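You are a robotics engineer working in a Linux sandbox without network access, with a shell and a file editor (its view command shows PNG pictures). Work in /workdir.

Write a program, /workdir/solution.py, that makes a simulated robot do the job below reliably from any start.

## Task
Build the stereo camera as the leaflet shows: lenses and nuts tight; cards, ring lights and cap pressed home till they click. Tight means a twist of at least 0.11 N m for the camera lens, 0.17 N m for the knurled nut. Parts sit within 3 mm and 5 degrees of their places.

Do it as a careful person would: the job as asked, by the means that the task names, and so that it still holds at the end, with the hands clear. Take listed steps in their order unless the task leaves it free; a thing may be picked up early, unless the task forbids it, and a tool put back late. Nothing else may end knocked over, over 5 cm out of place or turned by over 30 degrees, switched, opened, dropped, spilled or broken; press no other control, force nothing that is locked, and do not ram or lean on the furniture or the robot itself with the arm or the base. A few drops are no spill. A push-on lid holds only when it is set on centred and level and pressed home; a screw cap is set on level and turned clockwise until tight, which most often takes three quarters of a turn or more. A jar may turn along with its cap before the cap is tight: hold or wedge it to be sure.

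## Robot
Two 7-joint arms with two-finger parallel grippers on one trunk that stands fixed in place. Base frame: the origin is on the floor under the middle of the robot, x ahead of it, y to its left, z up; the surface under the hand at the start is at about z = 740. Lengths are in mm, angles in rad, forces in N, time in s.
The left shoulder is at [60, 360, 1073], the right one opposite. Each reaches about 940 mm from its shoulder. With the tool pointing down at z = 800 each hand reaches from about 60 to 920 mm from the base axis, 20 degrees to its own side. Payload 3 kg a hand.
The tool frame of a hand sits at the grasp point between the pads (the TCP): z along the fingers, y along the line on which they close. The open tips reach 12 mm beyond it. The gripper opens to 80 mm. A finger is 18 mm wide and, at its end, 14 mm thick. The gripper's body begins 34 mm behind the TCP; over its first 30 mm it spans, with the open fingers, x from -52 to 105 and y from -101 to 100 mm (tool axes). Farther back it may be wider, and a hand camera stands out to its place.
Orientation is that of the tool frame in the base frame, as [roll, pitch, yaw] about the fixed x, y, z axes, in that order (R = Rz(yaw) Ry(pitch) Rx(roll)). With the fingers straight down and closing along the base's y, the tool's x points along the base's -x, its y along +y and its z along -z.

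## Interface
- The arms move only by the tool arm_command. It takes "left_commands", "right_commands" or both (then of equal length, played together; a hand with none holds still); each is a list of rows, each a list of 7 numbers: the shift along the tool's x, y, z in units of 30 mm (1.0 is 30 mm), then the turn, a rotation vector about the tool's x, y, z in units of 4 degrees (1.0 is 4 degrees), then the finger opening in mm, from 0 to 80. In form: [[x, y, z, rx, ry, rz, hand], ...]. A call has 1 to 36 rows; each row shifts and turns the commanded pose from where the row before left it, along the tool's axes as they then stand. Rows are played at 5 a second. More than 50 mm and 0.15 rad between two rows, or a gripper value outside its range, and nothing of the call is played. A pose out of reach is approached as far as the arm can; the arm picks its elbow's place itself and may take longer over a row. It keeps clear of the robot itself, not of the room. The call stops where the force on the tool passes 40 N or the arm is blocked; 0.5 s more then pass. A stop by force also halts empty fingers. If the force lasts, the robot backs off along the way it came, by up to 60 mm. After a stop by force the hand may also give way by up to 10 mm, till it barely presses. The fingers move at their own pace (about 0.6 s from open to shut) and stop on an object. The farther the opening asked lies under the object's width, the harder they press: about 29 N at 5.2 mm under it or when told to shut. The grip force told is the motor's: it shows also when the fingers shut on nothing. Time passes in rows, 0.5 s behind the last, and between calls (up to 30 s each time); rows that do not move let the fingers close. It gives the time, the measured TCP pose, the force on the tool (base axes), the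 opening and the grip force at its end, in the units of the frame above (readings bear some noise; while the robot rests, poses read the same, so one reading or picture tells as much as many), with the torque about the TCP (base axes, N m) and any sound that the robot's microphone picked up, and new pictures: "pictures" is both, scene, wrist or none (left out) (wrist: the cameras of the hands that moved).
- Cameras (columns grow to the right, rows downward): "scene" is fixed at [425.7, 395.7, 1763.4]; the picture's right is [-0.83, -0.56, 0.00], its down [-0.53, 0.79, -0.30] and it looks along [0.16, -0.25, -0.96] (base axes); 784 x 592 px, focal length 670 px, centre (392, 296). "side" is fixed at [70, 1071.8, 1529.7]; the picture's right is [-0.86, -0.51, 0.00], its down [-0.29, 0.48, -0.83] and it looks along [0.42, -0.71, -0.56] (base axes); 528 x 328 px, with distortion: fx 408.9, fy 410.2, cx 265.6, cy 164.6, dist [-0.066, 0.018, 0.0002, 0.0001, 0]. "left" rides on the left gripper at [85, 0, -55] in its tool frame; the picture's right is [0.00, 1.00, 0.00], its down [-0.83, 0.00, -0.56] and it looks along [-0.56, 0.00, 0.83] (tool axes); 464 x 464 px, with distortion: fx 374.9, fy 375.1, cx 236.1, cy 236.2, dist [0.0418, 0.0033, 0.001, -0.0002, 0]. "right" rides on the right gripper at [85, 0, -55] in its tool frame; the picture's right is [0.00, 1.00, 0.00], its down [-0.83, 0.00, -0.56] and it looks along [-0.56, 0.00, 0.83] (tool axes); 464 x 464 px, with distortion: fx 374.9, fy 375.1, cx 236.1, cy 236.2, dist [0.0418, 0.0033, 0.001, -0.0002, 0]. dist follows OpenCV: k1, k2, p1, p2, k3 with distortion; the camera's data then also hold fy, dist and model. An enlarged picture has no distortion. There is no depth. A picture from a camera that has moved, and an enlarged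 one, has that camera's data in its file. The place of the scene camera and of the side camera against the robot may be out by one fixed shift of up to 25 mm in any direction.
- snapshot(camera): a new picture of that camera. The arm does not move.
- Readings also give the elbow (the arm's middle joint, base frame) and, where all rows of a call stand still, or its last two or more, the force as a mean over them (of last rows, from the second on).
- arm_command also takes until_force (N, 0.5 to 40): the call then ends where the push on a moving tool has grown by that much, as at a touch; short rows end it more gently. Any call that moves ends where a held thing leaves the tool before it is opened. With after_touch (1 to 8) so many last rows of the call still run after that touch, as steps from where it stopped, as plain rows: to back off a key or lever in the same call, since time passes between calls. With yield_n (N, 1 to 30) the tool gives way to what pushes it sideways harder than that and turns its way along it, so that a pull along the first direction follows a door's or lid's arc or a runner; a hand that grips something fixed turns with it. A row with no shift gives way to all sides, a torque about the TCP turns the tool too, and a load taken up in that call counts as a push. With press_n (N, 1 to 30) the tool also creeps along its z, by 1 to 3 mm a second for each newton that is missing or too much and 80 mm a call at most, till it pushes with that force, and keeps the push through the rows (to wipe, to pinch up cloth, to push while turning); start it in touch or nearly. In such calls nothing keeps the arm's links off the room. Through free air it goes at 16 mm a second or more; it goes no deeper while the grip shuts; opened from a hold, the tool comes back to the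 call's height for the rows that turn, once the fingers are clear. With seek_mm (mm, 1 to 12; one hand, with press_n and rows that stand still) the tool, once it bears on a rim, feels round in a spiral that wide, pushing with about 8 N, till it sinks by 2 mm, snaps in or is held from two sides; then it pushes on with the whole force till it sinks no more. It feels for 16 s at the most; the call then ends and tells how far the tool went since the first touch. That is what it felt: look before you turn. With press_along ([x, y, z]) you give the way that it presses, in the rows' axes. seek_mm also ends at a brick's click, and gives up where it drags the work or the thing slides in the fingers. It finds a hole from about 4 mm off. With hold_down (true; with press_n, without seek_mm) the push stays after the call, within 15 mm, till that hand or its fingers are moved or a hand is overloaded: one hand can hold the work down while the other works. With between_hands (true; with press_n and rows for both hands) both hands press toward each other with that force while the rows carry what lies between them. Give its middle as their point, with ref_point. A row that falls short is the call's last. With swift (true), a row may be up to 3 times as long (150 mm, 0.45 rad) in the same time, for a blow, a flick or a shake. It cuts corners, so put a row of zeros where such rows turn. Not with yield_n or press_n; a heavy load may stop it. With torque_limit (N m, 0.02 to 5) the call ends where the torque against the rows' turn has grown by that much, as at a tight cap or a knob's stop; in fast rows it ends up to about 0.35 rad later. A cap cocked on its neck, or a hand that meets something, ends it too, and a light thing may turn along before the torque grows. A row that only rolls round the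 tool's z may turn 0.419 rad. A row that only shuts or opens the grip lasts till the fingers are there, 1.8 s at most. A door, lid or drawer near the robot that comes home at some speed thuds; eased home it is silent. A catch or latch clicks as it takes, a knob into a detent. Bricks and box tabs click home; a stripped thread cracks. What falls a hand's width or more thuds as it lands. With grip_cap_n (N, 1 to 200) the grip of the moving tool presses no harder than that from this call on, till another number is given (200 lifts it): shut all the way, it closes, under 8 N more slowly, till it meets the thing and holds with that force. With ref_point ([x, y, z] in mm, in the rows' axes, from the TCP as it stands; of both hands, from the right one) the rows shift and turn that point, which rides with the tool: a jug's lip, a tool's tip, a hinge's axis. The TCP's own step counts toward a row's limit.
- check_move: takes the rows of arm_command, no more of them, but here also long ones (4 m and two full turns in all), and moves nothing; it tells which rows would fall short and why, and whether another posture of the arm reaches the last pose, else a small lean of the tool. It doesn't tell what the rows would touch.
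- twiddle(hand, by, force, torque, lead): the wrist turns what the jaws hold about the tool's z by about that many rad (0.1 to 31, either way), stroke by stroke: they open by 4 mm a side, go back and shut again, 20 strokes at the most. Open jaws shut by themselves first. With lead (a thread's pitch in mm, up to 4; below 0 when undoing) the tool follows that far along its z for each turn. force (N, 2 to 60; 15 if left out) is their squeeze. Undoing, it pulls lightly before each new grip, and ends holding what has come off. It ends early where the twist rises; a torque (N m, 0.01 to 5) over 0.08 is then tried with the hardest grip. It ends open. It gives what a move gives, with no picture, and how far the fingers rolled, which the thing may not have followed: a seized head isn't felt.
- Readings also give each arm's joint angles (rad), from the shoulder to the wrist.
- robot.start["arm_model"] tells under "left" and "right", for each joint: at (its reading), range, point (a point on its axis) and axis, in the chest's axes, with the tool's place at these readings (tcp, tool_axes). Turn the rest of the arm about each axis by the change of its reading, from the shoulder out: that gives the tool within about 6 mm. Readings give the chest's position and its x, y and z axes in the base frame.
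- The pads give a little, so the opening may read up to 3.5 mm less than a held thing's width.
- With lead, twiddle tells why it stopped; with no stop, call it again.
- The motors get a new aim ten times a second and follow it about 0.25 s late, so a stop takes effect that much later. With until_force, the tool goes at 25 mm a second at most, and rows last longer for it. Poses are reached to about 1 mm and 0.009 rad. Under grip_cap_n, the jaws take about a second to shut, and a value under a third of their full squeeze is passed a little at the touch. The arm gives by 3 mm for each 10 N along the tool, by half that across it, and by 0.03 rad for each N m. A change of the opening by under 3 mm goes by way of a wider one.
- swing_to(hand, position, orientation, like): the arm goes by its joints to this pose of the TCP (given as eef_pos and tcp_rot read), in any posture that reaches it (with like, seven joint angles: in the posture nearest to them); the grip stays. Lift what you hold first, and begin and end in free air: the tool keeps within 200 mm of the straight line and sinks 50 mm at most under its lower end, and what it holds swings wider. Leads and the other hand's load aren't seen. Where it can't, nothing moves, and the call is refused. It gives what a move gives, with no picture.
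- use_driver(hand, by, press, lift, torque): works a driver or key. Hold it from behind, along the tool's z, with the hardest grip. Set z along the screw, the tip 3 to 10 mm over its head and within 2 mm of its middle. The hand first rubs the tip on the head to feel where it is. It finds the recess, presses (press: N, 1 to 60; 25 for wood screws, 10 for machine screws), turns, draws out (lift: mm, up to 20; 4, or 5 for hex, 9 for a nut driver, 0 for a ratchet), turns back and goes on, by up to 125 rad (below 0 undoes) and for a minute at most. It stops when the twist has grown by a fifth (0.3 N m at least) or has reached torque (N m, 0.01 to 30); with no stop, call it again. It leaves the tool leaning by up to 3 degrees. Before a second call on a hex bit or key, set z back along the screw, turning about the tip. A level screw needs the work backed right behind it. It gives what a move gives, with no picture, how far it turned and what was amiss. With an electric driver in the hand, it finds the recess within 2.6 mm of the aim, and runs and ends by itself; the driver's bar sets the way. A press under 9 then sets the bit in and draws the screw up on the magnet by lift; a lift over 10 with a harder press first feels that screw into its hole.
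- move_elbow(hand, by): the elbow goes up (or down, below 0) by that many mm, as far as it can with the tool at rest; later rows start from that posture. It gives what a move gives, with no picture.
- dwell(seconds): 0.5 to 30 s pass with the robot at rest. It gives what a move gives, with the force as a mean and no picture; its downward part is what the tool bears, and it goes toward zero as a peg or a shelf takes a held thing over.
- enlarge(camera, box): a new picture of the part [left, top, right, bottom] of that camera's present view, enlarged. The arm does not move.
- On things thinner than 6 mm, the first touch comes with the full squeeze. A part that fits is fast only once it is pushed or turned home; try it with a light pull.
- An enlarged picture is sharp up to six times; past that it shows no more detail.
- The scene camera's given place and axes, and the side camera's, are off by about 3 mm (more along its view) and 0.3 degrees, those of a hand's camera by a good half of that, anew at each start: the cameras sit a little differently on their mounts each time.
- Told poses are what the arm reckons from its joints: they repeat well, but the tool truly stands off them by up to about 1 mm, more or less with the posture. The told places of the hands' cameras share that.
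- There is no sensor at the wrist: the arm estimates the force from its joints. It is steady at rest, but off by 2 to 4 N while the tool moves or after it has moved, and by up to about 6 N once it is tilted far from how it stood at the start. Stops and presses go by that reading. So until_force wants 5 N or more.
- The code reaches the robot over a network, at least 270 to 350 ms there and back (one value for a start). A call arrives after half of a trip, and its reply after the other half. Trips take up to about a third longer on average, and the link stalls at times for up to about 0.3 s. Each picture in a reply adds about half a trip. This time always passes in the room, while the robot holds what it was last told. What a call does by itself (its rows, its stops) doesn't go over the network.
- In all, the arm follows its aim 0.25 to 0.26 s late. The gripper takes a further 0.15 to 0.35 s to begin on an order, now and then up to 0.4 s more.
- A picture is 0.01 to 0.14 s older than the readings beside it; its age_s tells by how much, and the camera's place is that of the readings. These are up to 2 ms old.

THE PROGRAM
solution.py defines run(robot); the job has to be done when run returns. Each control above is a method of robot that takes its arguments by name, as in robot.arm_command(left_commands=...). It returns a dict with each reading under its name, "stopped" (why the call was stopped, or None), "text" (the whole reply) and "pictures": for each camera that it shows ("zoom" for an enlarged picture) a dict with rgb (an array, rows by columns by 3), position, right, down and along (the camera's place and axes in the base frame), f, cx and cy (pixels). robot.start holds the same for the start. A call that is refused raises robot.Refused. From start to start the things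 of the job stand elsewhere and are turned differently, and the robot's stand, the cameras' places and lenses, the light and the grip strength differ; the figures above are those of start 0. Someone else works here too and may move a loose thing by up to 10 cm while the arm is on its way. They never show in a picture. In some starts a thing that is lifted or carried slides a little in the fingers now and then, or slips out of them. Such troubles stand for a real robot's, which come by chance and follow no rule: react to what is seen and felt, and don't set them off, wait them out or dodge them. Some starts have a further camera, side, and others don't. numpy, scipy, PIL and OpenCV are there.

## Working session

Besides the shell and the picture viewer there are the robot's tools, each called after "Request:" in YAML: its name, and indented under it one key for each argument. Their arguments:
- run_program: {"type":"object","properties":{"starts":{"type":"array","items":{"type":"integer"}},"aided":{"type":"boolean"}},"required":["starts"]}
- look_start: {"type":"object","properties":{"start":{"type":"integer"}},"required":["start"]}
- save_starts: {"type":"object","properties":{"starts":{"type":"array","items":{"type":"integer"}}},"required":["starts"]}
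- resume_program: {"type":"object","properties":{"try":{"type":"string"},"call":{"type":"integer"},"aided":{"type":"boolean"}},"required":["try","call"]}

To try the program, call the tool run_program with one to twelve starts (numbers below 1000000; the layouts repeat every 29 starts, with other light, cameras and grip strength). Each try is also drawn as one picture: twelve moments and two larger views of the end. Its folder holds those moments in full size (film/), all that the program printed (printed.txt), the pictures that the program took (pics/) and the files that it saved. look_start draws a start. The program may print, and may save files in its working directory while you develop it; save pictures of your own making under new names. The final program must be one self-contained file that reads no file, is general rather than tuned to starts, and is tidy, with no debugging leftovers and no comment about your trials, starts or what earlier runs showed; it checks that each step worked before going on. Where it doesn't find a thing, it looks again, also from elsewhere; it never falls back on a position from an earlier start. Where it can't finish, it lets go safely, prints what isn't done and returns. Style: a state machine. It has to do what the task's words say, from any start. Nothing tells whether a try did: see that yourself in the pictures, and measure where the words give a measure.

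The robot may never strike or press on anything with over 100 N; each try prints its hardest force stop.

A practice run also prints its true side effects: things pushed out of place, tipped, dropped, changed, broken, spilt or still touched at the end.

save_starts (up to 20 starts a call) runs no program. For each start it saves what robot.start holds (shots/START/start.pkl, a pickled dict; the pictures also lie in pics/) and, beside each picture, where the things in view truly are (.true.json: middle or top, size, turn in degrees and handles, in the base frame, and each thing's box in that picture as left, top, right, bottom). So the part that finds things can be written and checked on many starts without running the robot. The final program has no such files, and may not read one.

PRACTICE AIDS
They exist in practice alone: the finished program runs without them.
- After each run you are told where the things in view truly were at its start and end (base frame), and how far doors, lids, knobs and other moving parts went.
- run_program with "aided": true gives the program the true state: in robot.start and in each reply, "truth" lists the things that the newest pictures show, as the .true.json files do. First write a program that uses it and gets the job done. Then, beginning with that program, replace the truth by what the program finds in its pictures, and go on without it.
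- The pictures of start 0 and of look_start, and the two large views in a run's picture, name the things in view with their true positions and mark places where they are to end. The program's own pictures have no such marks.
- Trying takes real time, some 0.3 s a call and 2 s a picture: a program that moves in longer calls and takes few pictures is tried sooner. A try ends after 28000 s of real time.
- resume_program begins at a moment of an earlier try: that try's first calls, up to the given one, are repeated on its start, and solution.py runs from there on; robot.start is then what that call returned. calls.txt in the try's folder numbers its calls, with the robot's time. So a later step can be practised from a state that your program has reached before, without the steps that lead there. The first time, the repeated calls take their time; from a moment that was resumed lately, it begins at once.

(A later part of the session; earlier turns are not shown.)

```bash
cd /workdir && cat src/c_tumbled.py src/c_survey.py
```

```text
# ---------------------------------------------------------------------------------------------
# Telling how a part lies
# ---------------------------------------------------------------------------------------------

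def spread_directions(count):
    z, a = np.linspace(-1, 1, count + 2)[1:-1], np.arange(count) * np.pi * (3 - np.sqrt(5))
    return np.c_[np.sqrt(1 - z * z) * np.cos(a), np.sqrt(1 - z * z) * np.sin(a), z]


DIRECTIONS = spread_directions(240)
ANY_ATTITUDES = Rotation.random(2500, random_state=0).as_matrix()
RESTS = np.array([turn(Z, yaw) @ face for face in Rotation.create_group('O').as_matrix()
                  for yaw in np.arange(0, 90, 1.2)])


def tipping(start, end):
    """The shortest turn that takes one direction to another."""
    axis = np.cross(start, end)
    angle = np.arctan2(np.linalg.norm(axis), start @ end)
    return turn(unit(axis) if axis.any() else unit(np.cross(start, [1, 2, 3])), np.degrees(angle))


@lru_cache(None)
def aspects(kind):
    """A part as seen from each direction: points about its middle, their colours and their area."""
    model = standing(kind, 0, 0, z=1e4)
    size, seen = np.linalg.norm(model.bounds.half), []
    pixels = np.array(list(product(np.linspace(-1, 1, 50), repeat=2))) * size
    for direction in DIRECTIONS:
        right, down, along = tipping(Z, -direction).T
        view = View(dict(rgb=np.zeros((3, 3, 3)), position=model.middle - 6 * size * along,
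                         right=right, down=down, along=along, f=6 * size, cx=0, cy=0))
        colour, depth = view.render(pixels, [model])
        hits = np.flatnonzero(colour)
        some = hits[np.linspace(0, len(hits) - 1, 160).astype(int)]
        seen.append((view.eye + view.rays(pixels[some]) * depth[some, None] - model.middle,
                     colour[some], len(hits) * (size / 24.5) ** 2 / len(some)))
    return tuple(np.array(part) for part in zip(*seen))


class Evidence:
    """What a view shows, set against what the known things would make it show."""
    STRIDE = 2

    def __init__(self, view, scene, tabletop):
        self.view = view
        tones = balanced(view.tones)[::self.STRIDE, ::self.STRIDE]
        rows, columns = np.indices(tones.shape[:2])
        pixels = np.c_[columns.ravel(), rows.ravel()] * self.STRIDE
        colour, depth = view.render(pixels, scene)
        cells = np.rint((view.on_level(pixels, TABLE)[:, :2] - GRID[0, 0]) / CELL).astype(int)
        on_top = np.pad(tabletop, 1)[tuple((cells + 1).clip(0, np.array(tabletop.shape) + 1).T)]
        known = np.where(colour == 0, on_top, ~is_any(colour, 'hand')).reshape(rows.shape)
        unlike = np.array([self.unlike(tones, tone) for tone in TONES])
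        self.gains = (unlike[colour.reshape(rows.shape), rows, columns] - unlike) * known
        self.depth = depth.reshape(rows.shape)

    @staticmethod
    def unlike(tones, tone):
        """From 0 to 1, how unlikely each pixel is to show this colour in some light or shade."""
        chroma, hue = np.diff(tones, axis=2) - CAST, np.diff(tone)
        depth = np.clip(chroma @ hue / (hue @ hue + 1e-9), 0.6, 1.0)
        light = np.maximum(np.abs(tones.mean(2) - tone.mean() + 0.05) - 0.55, 0)
        misfit = np.linalg.norm(chroma - depth[..., None] * hue, axis=2) + 0.4 * light
        leeway = 0.15 if (tone == TONES[0]).all() else 0.25 + 0.15 * np.linalg.norm(hue)
        return np.clip(misfit / leeway, 0, 1)

    def lookup(self, points):
        """Where points fall in the picture, and whether nothing known hides them."""
        pixels, depth = self.view.project(points)
        last = np.array(self.depth.shape[::-1]) - 1
        cells = np.rint(pixels / self.STRIDE).astype(int).clip(0, last)
        rows, columns = cells[..., 1], cells[..., 0]
        return rows, columns, self.view.inside(pixels) & (depth < self.depth[rows, columns] + 3)

    def gain(self, points, colours):
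        """For each point, how much better its colour explains the picture than what is known."""
        rows, columns, shows = self.lookup(points)
        return shows * self.gains[colours, rows, columns]

    def trace(self, points, kind):
        """For each point, how much it shows of any of a part's colours, above all the main ones."""
        colours, counts = np.unique(aspects(kind)[1], return_counts=True)
        gains = self.gains[colours] * np.sqrt(counts / counts.max())[:, None, None]
        rows, columns, shows = self.lookup(points)
        return shows * gains.max(0)[rows, columns]

    def support(self, kind, middles, axes):
        """The area of the picture, in square mm, that each of many poses of a part explains."""
        points, colours, areas = aspects(kind)
        which = (np.einsum('ni,nij->nj', self.view.eye - middles, axes) @ DIRECTIONS.T).argmax(1)
        points = middles[:, None] + points[which] @ axes.transpose(0, 2, 1)
        return self.gain(points, colours[which]).sum(1) * areas[which]


def resting(thing, up, floor=TABLE):
    """The thing laid down where it is, with the direction `up` made vertical."""
    thing = thing.placed(thing.position, thing.axes)
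    thing.shift(np.r_[0, 0, 0, Rotation.from_matrix(tipping(up, Z)).as_rotvec()], thing.middle)
    thing.position[2] += floor - thing.corners()[:, 2].min()
    return thing


def top_face(thing):
    """The direction in the room that would point up if the thing settled as it lies."""
    x, y, along = thing.axes.T
    sides = [unit(Z - along * along[2])] if thing.is_round else [x, y, -x, -y]
    return max([along, -along] + (sides if abs(along[2]) < 0.9 else []), key=lambda face: face[2])


def likeliest_place(kind, views, scene, tabletop, mirages):
    """Where the colours of a part show that nothing known accounts for, and how clearly."""
    ground, half = Ground(scene), np.sort(standing(kind, 0, 0).bounds.half)
    floors, total, seen = ground.heights[ground.cells(GRID)], 0, 0
    points = np.dstack([GRID, floors + half[0]])
    for view in views:
        evidence = Evidence(view, scene, tabletop)
        total, seen = total + evidence.trace(points, kind), seen + evidence.lookup(points)[2]
    merit = np.maximum(total, 0) / np.maximum(seen, 1.5)
    merit = cv2.GaussianBlur(merit, (0, 0), half[1] / CELL / 2)
    merit *= credit(GRID, kind, mirages) * (floors < TABLE + 110)
    cell = np.unravel_index(merit.argmax(), merit.shape)
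    return merit[cell], Thing(kind, np.r_[GRID[cell], floors[cell]], np.eye(3), certainty=GUESSED)


def credit(places, kind, mirages):
    """How far a sighting at each place is to be believed, after those that proved false."""
    count = sum(np.linalg.norm(places[..., :2] - mirage.middle[:2], axis=-1) < 35
                for mirage in mirages if mirage.kind == kind)
    return 0.4 ** count


def centre_of(guess, evidence, ground):
    """The place near a guess, on the table or on some thing, that most shows a part's colours."""
    half, ticks = np.sort(guess.bounds.half), np.arange(-48, 49, 4)
    offsets = np.array(list(product(ticks, ticks, np.arange(half[0], min(half[2], 45) + 12, 5))))
    middles = offsets + [*guess.middle[:2], TABLE]
    raised = middles + np.outer(ground.heights[ground.cells(middles)] - TABLE, Z)
    middles = np.vstack([middles, raised[raised[:, 2] > middles[:, 2]]])
    ball = DIRECTIONS[::4] * half[1] * np.resize([1.0, 0.4, 0.8, 0.6], (60, 1))
    merit = sum(e.trace(middles[:, None] + ball, guess.kind).mean(1) for e in evidence)
    return middles[(merit - np.linalg.norm((middles - guess.middle)[:, :2], axis=1) / 150).argmax()]


def settle(thing, views, scene):
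    """Fits a thing in all six ways, then lays it flat if that suits the views as well."""
    swing = 120 / np.linalg.norm(thing.bounds.half)
    ways = ([slide(axis, 2) for axis in np.eye(3)]
            + [swivel(axis, swing) for axis in thing.axes.T[:2 if thing.is_round else 3]])
    for _ in range(2):
        score, count = fit(views, [thing], scene, ways, False)
    lowest = thing.corners()[:, 2].min()
    is_raised = lowest > TABLE + 3
    flat = resting(thing, top_face(thing), lowest if is_raised else TABLE)
    gap = np.abs(flat.corners() - thing.corners()).max()
    if gap < 6:
        ways = on_table(flat, 2, swing) + [slide(Z, 2)] * int(is_raised)
        flat_score, flat_count = fit(views, [flat], scene, ways, False)
        if flat_score > score - (0.2 if gap < 3 else 0.05):
            return flat, flat_score + 0.05, flat_count
    return thing, score, count


def identify(guess, views, scene, tabletop):
    """How a part lies near a guessed place, in whatever attitude. Also gives how sure that is."""
    kind, random = guess.kind, np.random.default_rng(0)
    evidence = [Evidence(view, scene, tabletop) for view in views]
    half, size = guess.bounds.half, np.linalg.norm(guess.bounds.half)
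    strides = np.r_[np.maximum(half / 4, 4), 7 / np.sqrt(size ** 2 - half ** 2) ** 0.95]
    corners = guess.to_own(guess.corners()) - guess.bounds.centre

    def support(middles, axes):
        sunk = np.maximum(TABLE - 1 - middles[:, 2] - (axes[:, 2] @ corners.T).min(1), 0)
        return sum(e.support(kind, middles, axes) for e in evidence) - 8 * size * sunk

    def improve(middle, axes, strides):
        for scale in 0.8 ** np.arange(11):
            steps = random.normal(size=(70, 6)) * scale * strides
            middles, turns = middle + steps[:, :3] @ axes.T, Rotation.from_rotvec(steps[:, 3:])
            best = np.argsort(support(middles, axes @ turns.as_matrix()))[-7:]
            middle, axes = middles[best].mean(0), axes @ turns[best].mean().as_matrix()
        return support(middle[None], axes[None])[0], middle, axes

    attitudes = np.concatenate([RESTS, ANY_ATTITUDES])
    scatter = random.normal(size=(len(attitudes), 3, 1)) * np.where(half > 100, 30, 2.5)[:, None]
    middles = centre_of(guess, evidence, Ground(scene)) + (attitudes @ scatter)[..., 0]
    middles[:len(RESTS):2, 2] = TABLE - (RESTS[::2, 2] @ corners.T).min(1)
    merit, tries = support(middles, attitudes), []
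    for _ in range(10):
        best = merit.argmax()
        tries.append(improve(middles[best], attitudes[best], strides))
        change = attitudes[best].T @ attitudes
        twist = np.degrees(np.arctan2(change[:, 1, 0], change[:, 0, 0]))
        is_alike = (change[:, 2, 2] > 0.8) & (np.abs(wrap(twist, SYMMETRY.get(kind, 1))) < 30)
        merit[is_alike] = -np.inf
    tries.sort(key=lambda item: -item[0])
    most, middle, axes = tries[0]
    flipped = improve(middle, axes @ turn(Y, 180), strides * np.repeat([0.5, 0.2], 3))
    found = []
    for _, middle, axes in tries[:3] + [flipped]:
        if kind == 'filter' and axes[2, 2] < 0:     # it is the same either way up
            axes = axes @ turn(Y, 180)
        thing = guess.placed(middle - axes @ guess.bounds.centre, axes)
        thing, score, count = settle(thing, views, scene)
        area = support(thing.middle[None], thing.axes[None])[0]
        rank = (score - 0.3) * count * np.clip(area / max(most, 1), 0, 1)
        found.append((rank, score, area, thing))
    _, score, area, thing = max(found, key=lambda item: item[0])
    return score * np.clip(area / (20 * len(views) * aspects(kind)[2].min()), 0, 1), thing


# ---------------------------------------------------------------------------------------------
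# Finding things on the table
# ---------------------------------------------------------------------------------------------

CELL = 4.0
GRID = np.dstack(np.meshgrid(np.arange(340, 1140, CELL), np.arange(-680, 840, CELL), indexing='ij'))
HIDDEN = -1
CAST = np.array([0.12, 0.05])   # the hue that grey things have once a picture is balanced
LEAFLET_WIDTH, LEAFLET_SLOPE, LEAFLET_HEIGHT = 410.0, 60.0, 270.0

# The colours told apart in wide views, each with the least share of its full depth that counts.
HUES = {'table': 0.9, 'grey': 1.0, 'red': 0.45, 'orange': 0.7, 'gold': 0.6, 'yellow': 0.85,
        'green': 0.6, 'blue': 0.9, 'purple': 0.55}
MARKS = {
    'base': ('grey', 'black', 'green', 'blue'), 'hood': ('yellow', 'gold'),
    'green card': ('green',), 'blue card': ('blue',), 'ring light': ('grey',),
    'projector': ('gold', 'yellow'), 'cube': ('red',), 'filter': ('purple',), 'cap': ('orange',),
    'nut': ('grey',), 'lens': ('black',),
}
SYMMETRY = {'base': 360, 'hood': 180, 'green card': 180, 'blue card': 180, 'projector': 180,
            'cube': 90}


def is_any(labels, *colours):
    return np.isin(labels, [COLOURS.index(name) for name in colours])


def balanced(tones):
    """A picture's tones, with the table's blue taken as the measure of the light."""
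    bluish = (tones[..., 2] - tones[..., 0] > 0.3) & (tones[..., 1] - tones[..., 0] > 0.15)
    return tones - np.median(tones[bluish], axis=0) + TONES[0] if bluish.mean() > 0.05 else tones


def sort_colours(view):
    """Labels each pixel with a colour."""
    tones = balanced(view.tones)
    chroma, misfits = np.diff(tones, axis=2), []
    for name, palest in HUES.items():
        hue = np.diff(TONES[COLOURS.index(name)])
        depth = np.clip(chroma @ hue / (hue @ hue), palest, 1.2)
        misfits.append(np.linalg.norm(chroma - depth[..., None] * hue, axis=2))
    labels = np.array([COLOURS.index(name) for name in HUES])[np.argmin(misfits, axis=0)]
    shade = cv2.morphologyEx(tones[..., 1], cv2.MORPH_BLACKHAT, np.ones((45, 45), np.uint8))
    dark = (shade * misfits[0] > 0.055) & (tones[..., 2] < TONES[0, 2] - 0.3)
    labels[dark & is_any(labels, 'table', 'grey', 'blue')] = COLOURS.index('black')
    return labels


def leaflet_board(foot, yaw, width):
    """The leaflet on its stand; it leans away from the robot along `yaw`."""
    cuts = np.linspace(0, LEAFLET_HEIGHT / np.sin(np.radians(LEAFLET_SLOPE)), 25)
    return Thing('leaflet', np.array([*foot, TABLE]), turn(Z, yaw) @ turn(Y, 90 - LEAFLET_SLOPE),
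                 [block('white', 30, width, low, high, x=15) for low, high in zip(cuts, cuts[1:])])


class Survey:
    """Wide views of the table, and the search for things in them."""

    def __init__(self, views):
        self.views, self.labels = views, [sort_colours(view) for view in views]
        for view, labels in zip(self.views, self.labels):
            coarse = np.dstack(np.meshgrid(*[np.arange(2, n, 4) for n in labels.shape[::-1]]))
            hand = is_any(view.render(coarse.reshape(-1, 2), [])[0], 'hand')
            hand = cv2.dilate(hand.reshape(coarse.shape[:2]).astype(np.uint8), np.ones((3, 3)))
            hand = cv2.resize(hand, labels.shape[::-1], interpolation=cv2.INTER_NEAREST)
            labels[hand > 0] = HIDDEN
        self.tabletop = self._tabletop()

    def _tabletop(self):
        """The cells of the grid that lie within the outline of the table."""
        bare = (self.share(('table',), TABLE) > 0.6).astype(np.uint8)
        bare = cv2.morphologyEx(bare, cv2.MORPH_OPEN, np.ones((7, 7), np.uint8))
        patches = cv2.findContours(bare, cv2.RETR_EXTERNAL, cv2.CHAIN_APPROX_SIMPLE)[0]
        if patches:
            cv2.fillConvexPoly(bare, cv2.convexHull(max(patches, key=cv2.contourArea)), 2)
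        return cv2.erode(bare, np.ones((5, 5), np.uint8)) == 2

    def explain(self, thing, pad=2.0):
        """Blanks out a thing that has been found, so that it is not taken for another."""
        for view, labels in zip(self.views, self.labels):
            mask = np.zeros(labels.shape, np.uint8)
            for solid in thing.solids:
                pixels, depth = view.project(thing.to_room(solid.grown(pad).edges(X * 1e3, 3.0)[0]))
                if (depth > 10).any():
                    cv2.fillConvexPoly(mask, cv2.convexHull(pixels[depth > 10].astype(np.int32)), 1)
            labels[mask > 0] = HIDDEN

    def share(self, colours, z):
        """For each cell of the grid at height z, the share of views that show these colours."""
        marked, seen = np.zeros((2, *GRID.shape[:2]), np.float32)
        for view, labels in zip(self.views, self.labels):
            pixels = view.project(np.dstack([GRID, np.full(GRID.shape[:2], z)]))[0]
            masks = np.dstack([is_any(labels, *colours), labels != HIDDEN])
            flat = cv2.remap(cv2.blur(masks.astype(np.float32), (3, 3)),
                             pixels.clip(-9, 9999).astype(np.float32), None, cv2.INTER_LINEAR)
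            marked, seen = marked + flat[..., 0], seen + flat[..., 1]
        return marked / np.maximum(seen, 0.5)

    def spots(self, model, count):
        """The likeliest places and turns for a thing, judged by its colours alone."""
        share = self.share(MARKS[model.kind], model.middle[2])
        length, width = np.ptp(model.outline(), axis=0)[:2] / 2
        is_long = length > 50
        if not is_long:
            length = width = (length + width) / 2 + 1
        size = int((length + 20) / CELL)
        cells = np.dstack(np.meshgrid(*[np.arange(-size, size + 1) * CELL] * 2, indexing='ij'))
        yaws, answers = np.arange(0, 180, 5) if is_long else [0], []
        for yaw in yaws:
            own = np.abs(cells @ turn(Z, yaw)[:2, :2])
            off = ((own - [length, width]).max(2) if is_long
                   else np.linalg.norm(own, axis=2) - length)
            core, rim = off < 0, (off > 5) & (off < 20)
            kernel = core / core.sum() - 0.9 * rim / rim.sum()
            answers.append(cv2.filter2D(share, -1, kernel.astype(np.float32)))
        best, which = np.max(answers, axis=0) * self.tabletop, np.argmax(answers, axis=0)
        for _ in range(count):
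            cell = np.unravel_index(best.argmax(), best.shape)
            if best[cell] < 0.1:
                return
            yield GRID[cell], yaws[which[cell]] if is_long else None
            best[np.linalg.norm(GRID - GRID[cell], axis=2) < 22] = 0

    def best_view(self, thing, scene):
        """The view that shows the thing most fully and largest."""
        def merit(view):
            pixels, depth = view.project(thing.outline(10.0))
            free = view.inside(pixels, 6) & (view.render(pixels, scene)[1] > depth - 15)
            return free.mean() ** 4 * view.focal / np.linalg.norm(thing.middle - view.eye)
        return max(self.views, key=merit)

    def colour_match(self, thing):
        """How well the views show the thing's main colour on it and table around it."""
        inner, outer = [], []
        for view, labels in zip(self.views, self.labels):
            corners = view.project(thing.outline())[0]
            margin = 10 * view.focal / np.linalg.norm(thing.middle - view.eye)
            pixels = np.linspace(corners.min(0) - margin, corners.max(0) + margin, 40)
            pixels = np.dstack(np.meshgrid(*pixels.T)).reshape(-1, 2)
            pixels = pixels[view.inside(pixels)]
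            seen = labels[tuple(np.rint(pixels[:, ::-1]).astype(int).T)]
            colour = view.render(pixels, [thing])[0][seen != HIDDEN]
            marked = is_any(seen[seen != HIDDEN], *MARKS[thing.kind])
            inner += list(marked[is_any(colour, thing.body.colour)])
            outer += list(marked[is_any(colour, 'table')])
        if min(len(inner), len(outer)) < 15:
            return 0.0
        return float(np.clip((np.mean(inner) - 1.5 * np.mean(outer)) / 0.6, 0, 1))

    def confirm(self, thing, scene, spread, degrees):
        """Fits a thing in its best view and tells how well its edges match."""
        view = self.best_view(thing, scene)
        score, count = fit([view], [thing], scene, on_table(thing, spread, degrees))
        return score * min(1.0, count / (150 if thing.is_long else 20))

    def still_shows(self, thing, scene):
        """Whether a thing that was found before is still where it was."""
        copy = thing.copy()
        score = self.confirm(copy, [other for other in scene if other is not thing], 2, 2)
        return (score > 0.4 and self.colour_match(copy) > 0.4
                and np.abs(copy.corners() - thing.corners()).max() < 6)

    def find(self, model, wanted, scene):
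        """Up to `wanted` further things that rest as `model` does, each with how sure it is."""
        found = []
        for place, yaw in self.spots(model, wanted + 3) if wanted else ():
            period = SYMMETRY.get(model.kind, 360) if model.axes[2, 2] > 0.9 else 360
            if yaw is not None:
                yaws, spread, degrees = np.arange(yaw, yaw + period, 180), 9, 2.5
            else:
                yaws, spread, degrees = [0] if model.looks_round else range(0, period, 30), 6, 8
            tries = []
            for angle in yaws:
                thing = model.placed(model.position + [*(place - model.middle[:2]), 0], model.axes)
                thing.shift(swivel(Z, angle), thing.middle)
                tries.append((self.confirm(thing, scene, spread, degrees), thing))
            score, thing = max(tries, key=lambda item: item[0])
            found.append((self.colour_match(thing) * np.sqrt(score), thing))
            found.sort(key=lambda item: -item[0])
            found = [item for k, item in enumerate(found) if all(
                item[1].distance(other.middle[None])[0] > 6 for _, other in found[:k])]
            if sum(sure > 0.8 for sure, _ in found) >= wanted:
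                break
        return found[:wanted]

    def leaflet(self):
        """The leaflet, found by the line where its paper meets the table."""
        paper = self.share(('grey',), TABLE) > 0.6
        table = self.share(('table',), TABLE) > 0.6
        wide = cv2.blur(paper.astype(np.float32), (15, 15)) > 0.5
        points = GRID[np.roll(table, 2, 0) & paper & np.roll(wide, -7, 0) & (GRID[..., 0] > 820)]
        lines = [(yaw, x, own[np.abs(own[:, 0] - x) < 5, 1])
                 for yaw in np.arange(-30, 30.1, 1.0) for own in [points @ turn(Z, yaw)[:2, :2]]
                 for x in np.unique(np.round(own[:, 0] / CELL) * CELL)]
        yaw, x, along = max(lines, key=lambda line: len(line[2]), default=(0, 0, []))
        if len(along) < 15:
            return None
        foot = turn(Z, yaw)[:2, :2] @ [x - 2, (along.min() + along.max()) / 2]
        return leaflet_board(foot, yaw, max(np.ptp(along), 2 * LEAFLET_WIDTH - np.ptp(along)))
```

```bash
cd /workdir && cat src/a_shapes.py src/b_vision.py
```

```text
"""Builds the stereo camera of the leaflet.

The hand cameras find every part by its colour and then fit a model of its shape to the edges in
the picture. A planner picks hand, wrist turn and lean for each part so that the hand stays clear
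of everything else, and a state machine works through the leaflet, checking each step.
Lengths are in mm, angles in degrees and forces in N, all in the robot's base frame.
"""
from collections import Counter
from contextlib import suppress
from dataclasses import dataclass
from functools import lru_cache
from itertools import product

import cv2
import numpy as np
from scipy.spatial.transform import Rotation

# ---------------------------------------------------------------------------------------------
# Shapes
# ---------------------------------------------------------------------------------------------

TABLE = 740.0
X, Y, Z = np.eye(3)

PALETTE = {
    'table': (80, 128, 165), 'hand': (0, 0, 0), 'grey': (190, 194, 190), 'white': (225, 226, 215),
    'slate': (115, 120, 120), 'black': (32, 36, 40), 'red': (205, 38, 36), 'wine': (80, 32, 36),
    'gold': (190, 160, 65), 'yellow': (230, 186, 34), 'orange': (228, 102, 30),
    'green': (48, 150, 76), 'blue': (42, 100, 195), 'navy': (36, 52, 98),
    'purple': (112, 72, 185), 'smoke': (50, 44, 66), 'rust': (150, 68, 18),
}
COLOURS = list(PALETTE)


def unit(vector):
    return vector / np.maximum(np.linalg.norm(vector, axis=-1, keepdims=True), 1e-9)


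def turn(axis, degrees):
    return Rotation.from_rotvec(np.radians(degrees) * np.asarray(axis, float)).as_matrix()


def wrap(angle, period=360.0):
    return (angle + period / 2) % period - period / 2


@dataclass
class Solid:
    """An upright prism, round or square, that may have a hole of the same form through it."""
    colour: str
    is_round: bool
    centre: np.ndarray
    half: np.ndarray
    hole: np.ndarray

    def _span(self, origin, rays, half):
        """Where rays enter and leave the endless prism of this half size."""
        if self.is_round:
            a = (rays[:, :2] ** 2).sum(1) + 1e-12
            b = rays[:, :2] @ origin[:2]
            square = b * b - a * (origin[:2] @ origin[:2] - half[0] ** 2)
            root = np.sqrt(np.maximum(square, 0))
            return np.where(square > 0, (-b - root) / a, np.inf), (root - b) / a
        middle, width = -origin[:2] / rays[:, :2], half[:2] / np.abs(rays[:, :2])
        return (middle - width).max(1), (middle + width).min(1)

    def hit(self, origin, rays):
        """How far each ray goes before it meets the solid."""
        origin = origin - self.centre
        middle, width = -origin[2] / rays[:, 2], self.half[2] / np.abs(rays[:, 2])
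        enter, leave = self._span(origin, rays, self.half)
        enter, leave = np.maximum(enter, middle - width), np.minimum(leave, middle + width)
        if self.hole.any():
            near, far = self._span(origin, rays, self.hole)
            enter = np.where((near < enter) & (enter < far), far, enter)
        return np.where((enter < leave) & (enter > 0), enter, np.inf)

    def distance(self, points):
        """How far points are from the solid, taken as filled; below zero inside it."""
        off = np.abs(points - self.centre)
        if self.is_round:
            off = np.c_[np.hypot(off[:, 0], off[:, 1]), off[:, 2]] - self.half[1:]
        else:
            off = off - self.half
        return np.linalg.norm(np.maximum(off, 0), axis=1) + np.minimum(off.max(1), 0)

    def grown(self, pad):
        return Solid(self.colour, self.is_round, self.centre, self.half + pad, np.zeros(2))

    def corners(self):
        """Points that span the solid."""
        a = np.linspace(0, 2 * np.pi, 16, False)
        ring = np.c_[np.cos(a), np.sin(a)] if self.is_round else product((1, -1), repeat=2)
        return self.centre + self.half * [[x, y, z] for x, y in ring for z in (1, -1)]

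    def edges(self, eye, step):
        """Points and directions along all lines that can show as an edge from `eye`."""
        lines, points, tangents = [], [], []
        for half in (self.half[:2], self.hole) if self.hole.any() else (self.half[:2],):
            for z in (-self.half[2], self.half[2]):
                if self.is_round:
                    a = np.linspace(0, 2 * np.pi, max(10, int(6.3 * half[0] / step)), False)
                    points.append(np.c_[half[0] * np.cos(a), half[0] * np.sin(a), z + 0 * a])
                    tangents.append(np.c_[-np.sin(a), np.cos(a), 0 * a])
                else:
                    ring = np.array([[1, 1, 1], [-1, 1, 1], [-1, -1, 1], [1, -1, 1]]) * [*half, z]
                    lines += zip(ring, np.roll(ring, 1, axis=0))
        if self.is_round:
            dx, dy = (eye - self.centre)[:2]
            spread = np.arccos(min(1.0, self.half[0] / (np.hypot(dx, dy) + 1e-9)))
            a = np.arctan2(dy, dx) + np.array([spread, -spread])
            posts = self.half[0] * np.c_[np.cos(a), np.sin(a)]
        else:
            posts = self.half[:2] * list(product((1, -1), repeat=2))
        lines += [(np.r_[p, -self.half[2]], np.r_[p, self.half[2]]) for p in posts]
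        for start, end in lines:
            count = int(np.linalg.norm(end - start) / step)
            points.append(start + np.outer((np.arange(count) + 0.5) / max(count, 1), end - start))
            tangents.append(np.tile(unit(end - start), (count, 1)))
        return np.vstack(points) + self.centre, np.vstack(tangents)


def block(colour, length, width, low, high, x=0.0, y=0.0, hole=(0, 0)):
    return Solid(colour, False, np.array([x, y, (low + high) / 2]),
                 np.array([length, width, high - low]) / 2, np.array(hole) / 2)


def tube(colour, diameter, low, high, x=0.0, bore=0.0):
    return Solid(colour, True, np.array([x, 0, (low + high) / 2]),
                 np.array([diameter, diameter, high - low]) / 2, np.array([bore, bore]) / 2)


def card(colour):
    chips = [block('black', 10.2, 11.2, z, z + 11.2, y=y)
             for z in (15.3, 31.5) for y in (-8.6, 8.6)]
    return [block(colour, 10, 37.5, 10, 48), block('gold', 5.5, 27, 0, 10), *chips]


def window(x, length, bore, collar):
    """A stretch of the hood's roof with a round hole in it."""
    return [block('yellow', length, 54, 74, 78, x, hole=(bore, bore)),
            tube('yellow', collar, 74, 78, x, bore)]


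# Each shape stands on z = 0. The base's x runs along it, from the green slot to the blue one.
SHAPES = {
    'base': [block('grey', 320, 74.6, 0, 12), block('black', 31.8, 42, 12, 22, hole=(25, 35)),
             block('green', 11.4, 34.5, 12, 22, -37.5), block('blue', 11.4, 34.5, 12, 22, 37.5),
             *(block('black', 37.8, 37.8, 12, 22, x, hole=(31, 31)) for x in (-75, 75)),
             *(tube('grey', 6, 12, 24.5, x) for x in (-141, 141))],
    'holder': [block('slate', 110, 50, 0, 5),
               *(block('slate', 12.5, 34.5, 5, 15, x) for x in (-30, 30))],
    'green card': card('green'),
    'blue card': card('blue'),
    'projector': [block('gold', 23.4, 33.8, 0, 45.6), tube('black', 17.6, 45.6, 61.8),
                  tube('wine', 12, 61, 61.9)],
    'cube': [block('red', 29.6, 29.6, 0, 31), tube('grey', 28, 31, 37.6, bore=21),
             tube('red', 21, 31, 37.5, bore=20.8)],
    'lens': [tube('grey', 20, 0, 5.2), tube('black', 29.5, 5.2, 31.2),
             tube('white', 29.6, 24.8, 27.2), tube('navy', 21.6, 30, 31.3)],
    'hood': [block('yellow', 310, 41, 0, 5), block('yellow', 210, 54, 0, 74, hole=(204, 48)),
             block('black', 204, 48, 5, 70),
             *window(0, 90, 13, 20), tube('yellow', 20, 78, 84, 0, 13),
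             *window(-75, 60, 23.5, 42), tube('yellow', 42, 78, 84, -75, 35),
             *window(75, 60, 23.5, 42), tube('yellow', 42, 78, 84, 75, 35)],
    'nut': [tube('grey', 15.5, 0, 4), tube('grey', 24.4, 4, 16), tube('black', 6.5, -0.1, 16.1)],
    'filter': [tube('purple', 33.3, 0, 14.2, bore=26.5), tube('smoke', 26.5, 0.1, 14.1)],
    'ring light': [tube('white', 54, 0, 17.8, bore=27.4), tube('black', 27.4, 17, 17.7),
                   tube('slate', 42.4, -0.1, 1)],
    'cap': [tube('orange', 29.6, 0, 14.9), tube('rust', 23, -0.1, 1)],
}


# How well it is known where and how a thing lies.
GUESSED, PRESUMED, EXAMINED = range(3)


@dataclass(eq=False)
class Thing:
    """A set of solids somewhere in the room."""
    kind: str
    position: np.ndarray
    axes: np.ndarray
    solids: list = None
    certainty: int = PRESUMED

    def __post_init__(self):
        self.solids = self.solids or SHAPES[self.kind]
        low = np.min([s.centre - s.half for s in self.solids], axis=0)
        high = np.max([s.centre + s.half for s in self.solids], axis=0)
        self.bounds = Solid('', False, (low + high) / 2, (high - low) / 2, np.zeros(2))

    @property
    def yaw(self):
        return np.degrees(np.arctan2(self.axes[1, 0], self.axes[0, 0]))

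    @property
    def middle(self):
        return self.to_room(self.bounds.centre)

    @property
    def body(self):
        return max(self.solids, key=lambda solid: np.prod(solid.half))

    @property
    def lean(self):
        return np.degrees(np.arccos(np.clip(self.axes[2, 2], -1, 1)))

    @property
    def is_long(self):
        return self.bounds.half[0] > 100

    @property
    def is_round(self):
        return all(solid.is_round for solid in self.solids)

    @property
    def looks_round(self):
        """Whether a turn about the vertical leaves it as it is."""
        return self.is_round and abs(self.axes[2, 2]) > 0.99

    def to_room(self, points):
        return np.asarray(points, float) @ self.axes.T + self.position

    def to_own(self, points):
        return (points - self.position) @ self.axes

    def placed(self, position, axes):
        return Thing(self.kind, np.array(position, float), axes, self.solids)

    def copy(self):
        return self.placed(self.position, self.axes)

    def shift(self, twist, pivot):
        """Moves it by twist[:3] and turns it by the rotation vector twist[3:] about `pivot`."""
        rotation = Rotation.from_rotvec(twist[3:]).as_matrix()
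        self.position = pivot + rotation @ (self.position - pivot) + twist[:3]
        self.axes = rotation @ self.axes

    def outline(self, step=6.0):
        return self.to_room(np.vstack([s.edges(X * 1e3, step)[0] for s in self.solids]))

    def corners(self):
        return self.to_room(np.vstack([solid.corners() for solid in self.solids]))

    def distance(self, points):
        own = self.to_own(points)
        return np.min([solid.distance(own) for solid in self.solids], axis=0)


def standing(kind, x, y, yaw=0.0, z=TABLE):
    return Thing(kind, np.array([x, y, z], float), turn(Z, yaw))


def without(things, *some):
    return [thing for thing in things if thing not in some]


def fingers(opening, pad=0.0):
    """The two fingers in the tool frame, each grown by `pad` on all sides."""
    return [block('hand', length + 2 * pad, outer - inner + 2 * pad, low - pad, high + pad,
                  y=side * (opening + inner + outer) / 2)
            for side in (-1, 1)
            for length, inner, outer, low, high in (
                (18, 0, 14.5, -7, 12), (20, 8, 21, -13, -7), (22, 11, 26.5, -34, -13))]


HAND_BODY = [block('hand', 40, 206, -112, -34), block('hand', 24, 32, -82, -46, x=-40),
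             block('hand', 36, 28, -82, -48, x=90), block('hand', 90, 180, -190, -108)]


# ---------------------------------------------------------------------------------------------
# Fitting shapes to pictures
# ---------------------------------------------------------------------------------------------

def log_colour(rgb):
    return np.log(np.asarray(rgb, np.float32) + 12)


TONES = log_colour(list(PALETTE.values()))


class View:
    """A picture without distortion, and where it was taken from."""

    def __init__(self, picture, hand=None, mount=np.zeros(6)):
        self.rgb = np.ascontiguousarray(picture['rgb'], np.uint8)
        self.tones = log_colour(cv2.GaussianBlur(self.rgb.astype(np.float32), (0, 0), 0.8))
        self.focal = float(picture['f'])
        self.centre = np.array([picture['cx'], picture['cy']], float)
        self.eye = np.array(picture['position'], float)
        self.axes = np.array([picture['right'], picture['down'], picture['along']], float).T
        self.hand = hand
        self.remount(mount)

    def remount(self, error):
        """Corrects the camera's place by a shift and a turn in its own axes."""
        self.eye = self.eye + self.axes @ error[:3]
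        self.axes = self.axes @ Rotation.from_rotvec(error[3:]).as_matrix()

    def project(self, points):
        own = (points - self.eye) @ self.axes
        depth = np.maximum(own[..., 2], 1e-3)
        return self.centre + self.focal * own[..., :2] / depth[..., None], depth

    def rays(self, pixels):
        flat = (np.atleast_2d(pixels) - self.centre) / self.focal
        return np.c_[flat, np.ones(len(flat))] @ self.axes.T + 1e-9

    def on_level(self, pixels, z):
        rays = self.rays(pixels)
        return self.eye + rays * ((z - self.eye[2]) / np.minimum(rays[:, 2:], -1e-3))

    def inside(self, pixels, border=0.0):
        size = np.array(self.rgb.shape[1::-1])
        return ((pixels >= border) & (pixels <= size - 1 - border)).all(-1)

    def render(self, pixels, things):
        """The colour and the depth that the models give at these pixels."""
        rays = self.rays(pixels)
        depth = np.where(rays[:, 2] < 0, (TABLE - self.eye[2]) / rays[:, 2], 1e6)
        colour = np.zeros(len(rays), int)
        for thing in things + ([self.hand] if self.hand else []):
            eye, own = thing.to_own(self.eye), rays @ thing.axes
            near = np.flatnonzero((thing.bounds.hit(eye, own) < depth)
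                                  | (thing.bounds.distance(eye[None]) < 0))
            for solid in thing.solids if len(near) else ():
                hit = solid.hit(eye, own[near])
                front = hit < depth[near]
                depth[near[front]] = hit[front]
                colour[near[front]] = COLOURS.index(solid.colour)
        return colour, depth


class Edges:
    """The edges that a group of things should show in a view, and the picture across them.

    For each edge point, `strength` tells how much the picture looks like the expected change of
    colour at each of the offsets `across` (mm); `pull` is the way in the room that offsets count.
    """

    def __init__(self, view, group, scene, reach, focus=None):
        scale = view.focal / max(np.linalg.norm(group[0].middle - view.eye), 30)
        step = max(1.5 if max(t.bounds.half[0] for t in group) < 60 else 2.5, 2.5 / scale)
        found = [(thing.to_room(p), t @ thing.axes.T) for thing in group for solid in thing.solids
                 for p, t in [solid.edges(thing.to_own(view.eye), step)]]
        points, tangents = (np.vstack(part) for part in zip(*found))
        pixels, depth = view.project(points)
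        keep = view.inside(pixels, 4) & (depth > 15)
        points, tangents, pixels, depth = points[keep], tangents[keep], pixels[keep], depth[keep]
        along = unit(view.project(points + 0.1 * tangents)[0] - pixels)
        normal, per_mm = along[:, ::-1] * [1, -1], view.focal / depth[:, None]
        things = group + [thing for thing in scene if thing not in group]
        gap = normal * np.maximum(0.4 * per_mm, 0.7)
        colour, seen = view.render(np.vstack([pixels - gap, pixels + gap]), things)
        colour, seen = colour.reshape(2, -1), seen.reshape(2, -1)
        keep = ((colour[0] != colour[1]) & (colour != COLOURS.index('hand')).all(0)
                & (np.abs(seen.min(0) - depth) < 2 + 3 / per_mm[:, 0]))
        self.points, pixels, normal, per_mm = points[keep], pixels[keep], normal[keep], per_mm[keep]
        self.pull = np.c_[normal, -((pixels - view.centre) * normal).sum(1) / view.focal]
        self.pull = self.pull @ view.axes.T
        self.weight = np.ones(len(self.points))
        if focus is not None:
            self.weight /= 1 + ((self.points - focus) ** 2).sum(1) / 60 ** 2
        self.tolerance = max(0.5, 1.0 / scale)
        pitch = self.tolerance / 3
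        count = int(reach / pitch) + 2
        self.across = np.arange(-count, count + 1) * pitch
        self.strength = np.zeros((0, len(self.across)))
        if len(self.points):
            change = TONES[colour[1, keep]] - TONES[colour[0, keep]]
            offsets = np.arange(-count - 4, count + 5) * pitch
            path = pixels[:, None] + (normal * per_mm)[:, None] * offsets[:, None]
            self.strength = self._steps(view, path.astype(np.float32), change)

    @staticmethod
    def _steps(view, path, change):
        """Steps in colour along each path. Hue counts more than brightness, which shadows alter."""
        change = unit(change) * np.minimum(np.linalg.norm(change, axis=1, keepdims=True), 0.9)
        key = change - 0.85 * change.mean(1, keepdims=True)
        key /= np.maximum((key * change).sum(1, keepdims=True), 0.05)
        tones = cv2.remap(view.tones, path[..., 0], path[..., 1], cv2.INTER_LINEAR,
                          borderMode=cv2.BORDER_REPLICATE)
        level = (tones * key[:, None].astype(np.float32)).sum(2)
        kernel = np.array([[-1, -2, -2, -1.5, 0, 1.5, 2, 2, 1]], np.float32) / 5.5
        return np.maximum(cv2.filter2D(level, -1, kernel)[:, 4:-4], 0)

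    def slopes(self, pivot):
        """How each edge point's offset changes with a shift and a turn about `pivot`."""
        return np.c_[self.pull, np.cross(self.points - pivot, self.pull)]

    def nearest(self, spread):
        """For each edge point, the offset of the best step near it and how much it counts."""
        rows = np.arange(len(self.points))
        padded = np.pad(self.strength, ((0, 0), (1, 1)), constant_values=np.inf)
        peaks = (self.strength >= padded[:, :-2]) & (self.strength > padded[:, 2:])
        merit = peaks * np.minimum(self.strength, 0.8) * np.exp(-0.5 * (self.across / spread) ** 2)
        best = np.clip(merit.argmax(1), 1, len(self.across) - 2)
        before, peak, after = (self.strength[rows, best + k] for k in (-1, 0, 1))
        curvature = np.maximum(2 * peak - before - after, 1e-6)
        fraction = np.clip(0.5 * (after - before) / curvature, -1, 1)
        offset = self.across[best] + fraction * (self.across[1] - self.across[0])
        return offset, self.weight * peaks[rows, best] * np.clip((peak - 0.1) / 0.3, 0, 1)


def solve(slopes, offsets, weights, tolerance, stiffness, pulled=0.0):
    """Robust least squares, with a spring of `stiffness` that pulls the answer to `pulled`."""
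    answer = np.zeros(slopes.shape[1])
    for width in (4, 2, 1, 1):
        share = weights / (1 + ((offsets - slopes @ answer) / (width * tolerance)) ** 2)
        answer = np.linalg.solve((slopes.T * share) @ slopes + np.diag(stiffness),
                                 (slopes.T * share) @ offsets + stiffness * pulled)
    return answer


def slide(axis, spread):
    return np.r_[axis, 0, 0, 0] * spread


def swivel(axis, degrees):
    return np.r_[0, 0, 0, axis] * np.radians(degrees)


def on_table(thing, spread, degrees):
    """The ways in which a standing thing may be off its assumed place, each at its likely size."""
    ways = [slide(X, spread), slide(Y, spread)]
    return ways if thing.looks_round else ways + [swivel(Z, degrees)]


def fit(views, group, scene, ways, search=True, focus=None):
    """Moves a rigid group of things along `ways` till its edges lie on those in the views.

    Returns the share of edge points that then match, and how many there are.
    """
    ways = np.array(ways).T
    pivot = group[0].middle if focus is None else focus
    size = np.linalg.norm(group[0].bounds.half)
    extent = np.linalg.norm(ways[:3], axis=0) + size * np.linalg.norm(ways[3:], axis=0)
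    moved, score, count = np.zeros(ways.shape[1]), 0.0, 0
    for stage in range(0 if search else 1, 4):
        reach = 2.2 * np.linalg.norm(extent[:3]) if stage == 0 else 3.0
        edges = [Edges(view, group, scene, reach, focus) for view in views]
        edges = [e for e in edges if len(e.points)]
        count = sum(len(e.points) for e in edges)
        if count < 8:
            return 0.0, count
        slopes = [e.slopes(pivot) @ ways for e in edges]
        tolerance = np.mean([e.tolerance for e in edges])
        if stage == 0:
            step = best_on_grid(edges, slopes, extent)
        else:
            offsets, weights = (np.concatenate(part) for part in zip(
                *(e.nearest(tolerance * (3 if stage == 1 else 1.5)) for e in edges)))
            step = solve(np.vstack(slopes), offsets, weights, tolerance,
                         np.full(len(moved), 2.0), -moved)
            close = np.abs(offsets - np.vstack(slopes) @ step) < 1.3 * tolerance
            score = (weights * close).sum() / sum(e.weight.sum() for e in edges)
        moved += step
        for thing in group:
            thing.shift(ways @ step, pivot)
        pivot = pivot + (ways @ step)[:3]
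    return score, count


def best_fit(views, group, scene, trials, focus=None):
    """Fits copies of a group, once for each trial: a twist to start from, the ways, a handicap."""
    results = []
    for twist, ways, handicap in trials:
        copies = [thing.copy() for thing in group]
        for thing in copies:
            thing.shift(twist + np.zeros(6), group[0].position)
        score, count = fit(views, copies, scene, ways, True, focus)
        results.append((score * min(1.0, count / 25) - handicap, copies))
    return max(results, key=lambda result: result[0])


def best_on_grid(edges, slopes, extent):
    """Tries the first three ways on a grid of twice their likely size; gives the best step."""
    ticks = [np.linspace(-2, 2, 2 * int(np.clip(2 * e / 1.2, 1, 8)) + 1) for e in extent[:3]]
    grid = np.array(list(product(*ticks)))
    cell = max(e * (t[1] - t[0]) for e, t in zip(extent, ticks))
    merit = np.zeros(len(grid))
    for e, slope in zip(edges, slopes):
        pitch, some = e.across[1] - e.across[0], slice(None, None, len(e.points) // 250 + 1)
        kernel = np.ones((1, 2 * int(cell / pitch / 2) + 1), np.uint8)
        strength = cv2.dilate(np.minimum(e.strength[some], 0.6), kernel)
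        index = np.rint((slope[some, :len(ticks)] @ grid.T - e.across[0]) / pitch).astype(int)
        merit += e.weight[some] @ np.take_along_axis(strength, index.clip(0, len(e.across) - 1), 1)
    best = grid[(merit * (1 - 0.01 * (grid ** 2).sum(1))).argmax()]
    return np.r_[best, np.zeros(len(extent) - len(best))]


def calibrate(views, base, scene):
    """How a hand camera is off its told place, from views of the base at several wrist turns."""
    spread = np.r_[[2.0] * 3, [0.004] * 3]
    total, scores = np.zeros(6), []
    for stage in range(5):
        slopes, offsets, weights, scores = [], [], [], []
        for view in views:
            copy = base.copy()
            others = [thing for thing in scene if thing is not base]
            scores.append(fit([view], [copy], others, on_table(base, 4, 1), stage == 0)[0])
            edges = Edges(view, [copy], others, 3.0)
            offset, weight = edges.nearest(1.0)
            true = base.to_room(copy.to_own(edges.points))
            camera = edges.slopes(view.eye)
            slopes.append(np.c_[-camera[:, :3] @ view.axes, -camera[:, 3:] @ view.axes,
                                edges.slopes(base.position)[:, [0, 1, 5]]])
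            offsets.append(offset + ((edges.points - true) * edges.pull).sum(1))
            weights.append(weight)
        step = solve(np.vstack(slopes), np.concatenate(offsets), np.concatenate(weights), 0.7,
                     np.r_[8 / spread ** 2, 1e-3, 1e-3, 1], np.r_[-total, 0, 0, 0])
        total += step[:6]
        base.shift(np.r_[step[6:8], 0, 0, 0, step[8]], base.position)
        for view in views:
            view.remount(step[:6])
    misfit = [np.average(np.abs(o), weights=w + 1e-9) for o, w in zip(offsets, weights) if len(o)]
    return total, min(scores), max(misfit, default=np.inf)
```

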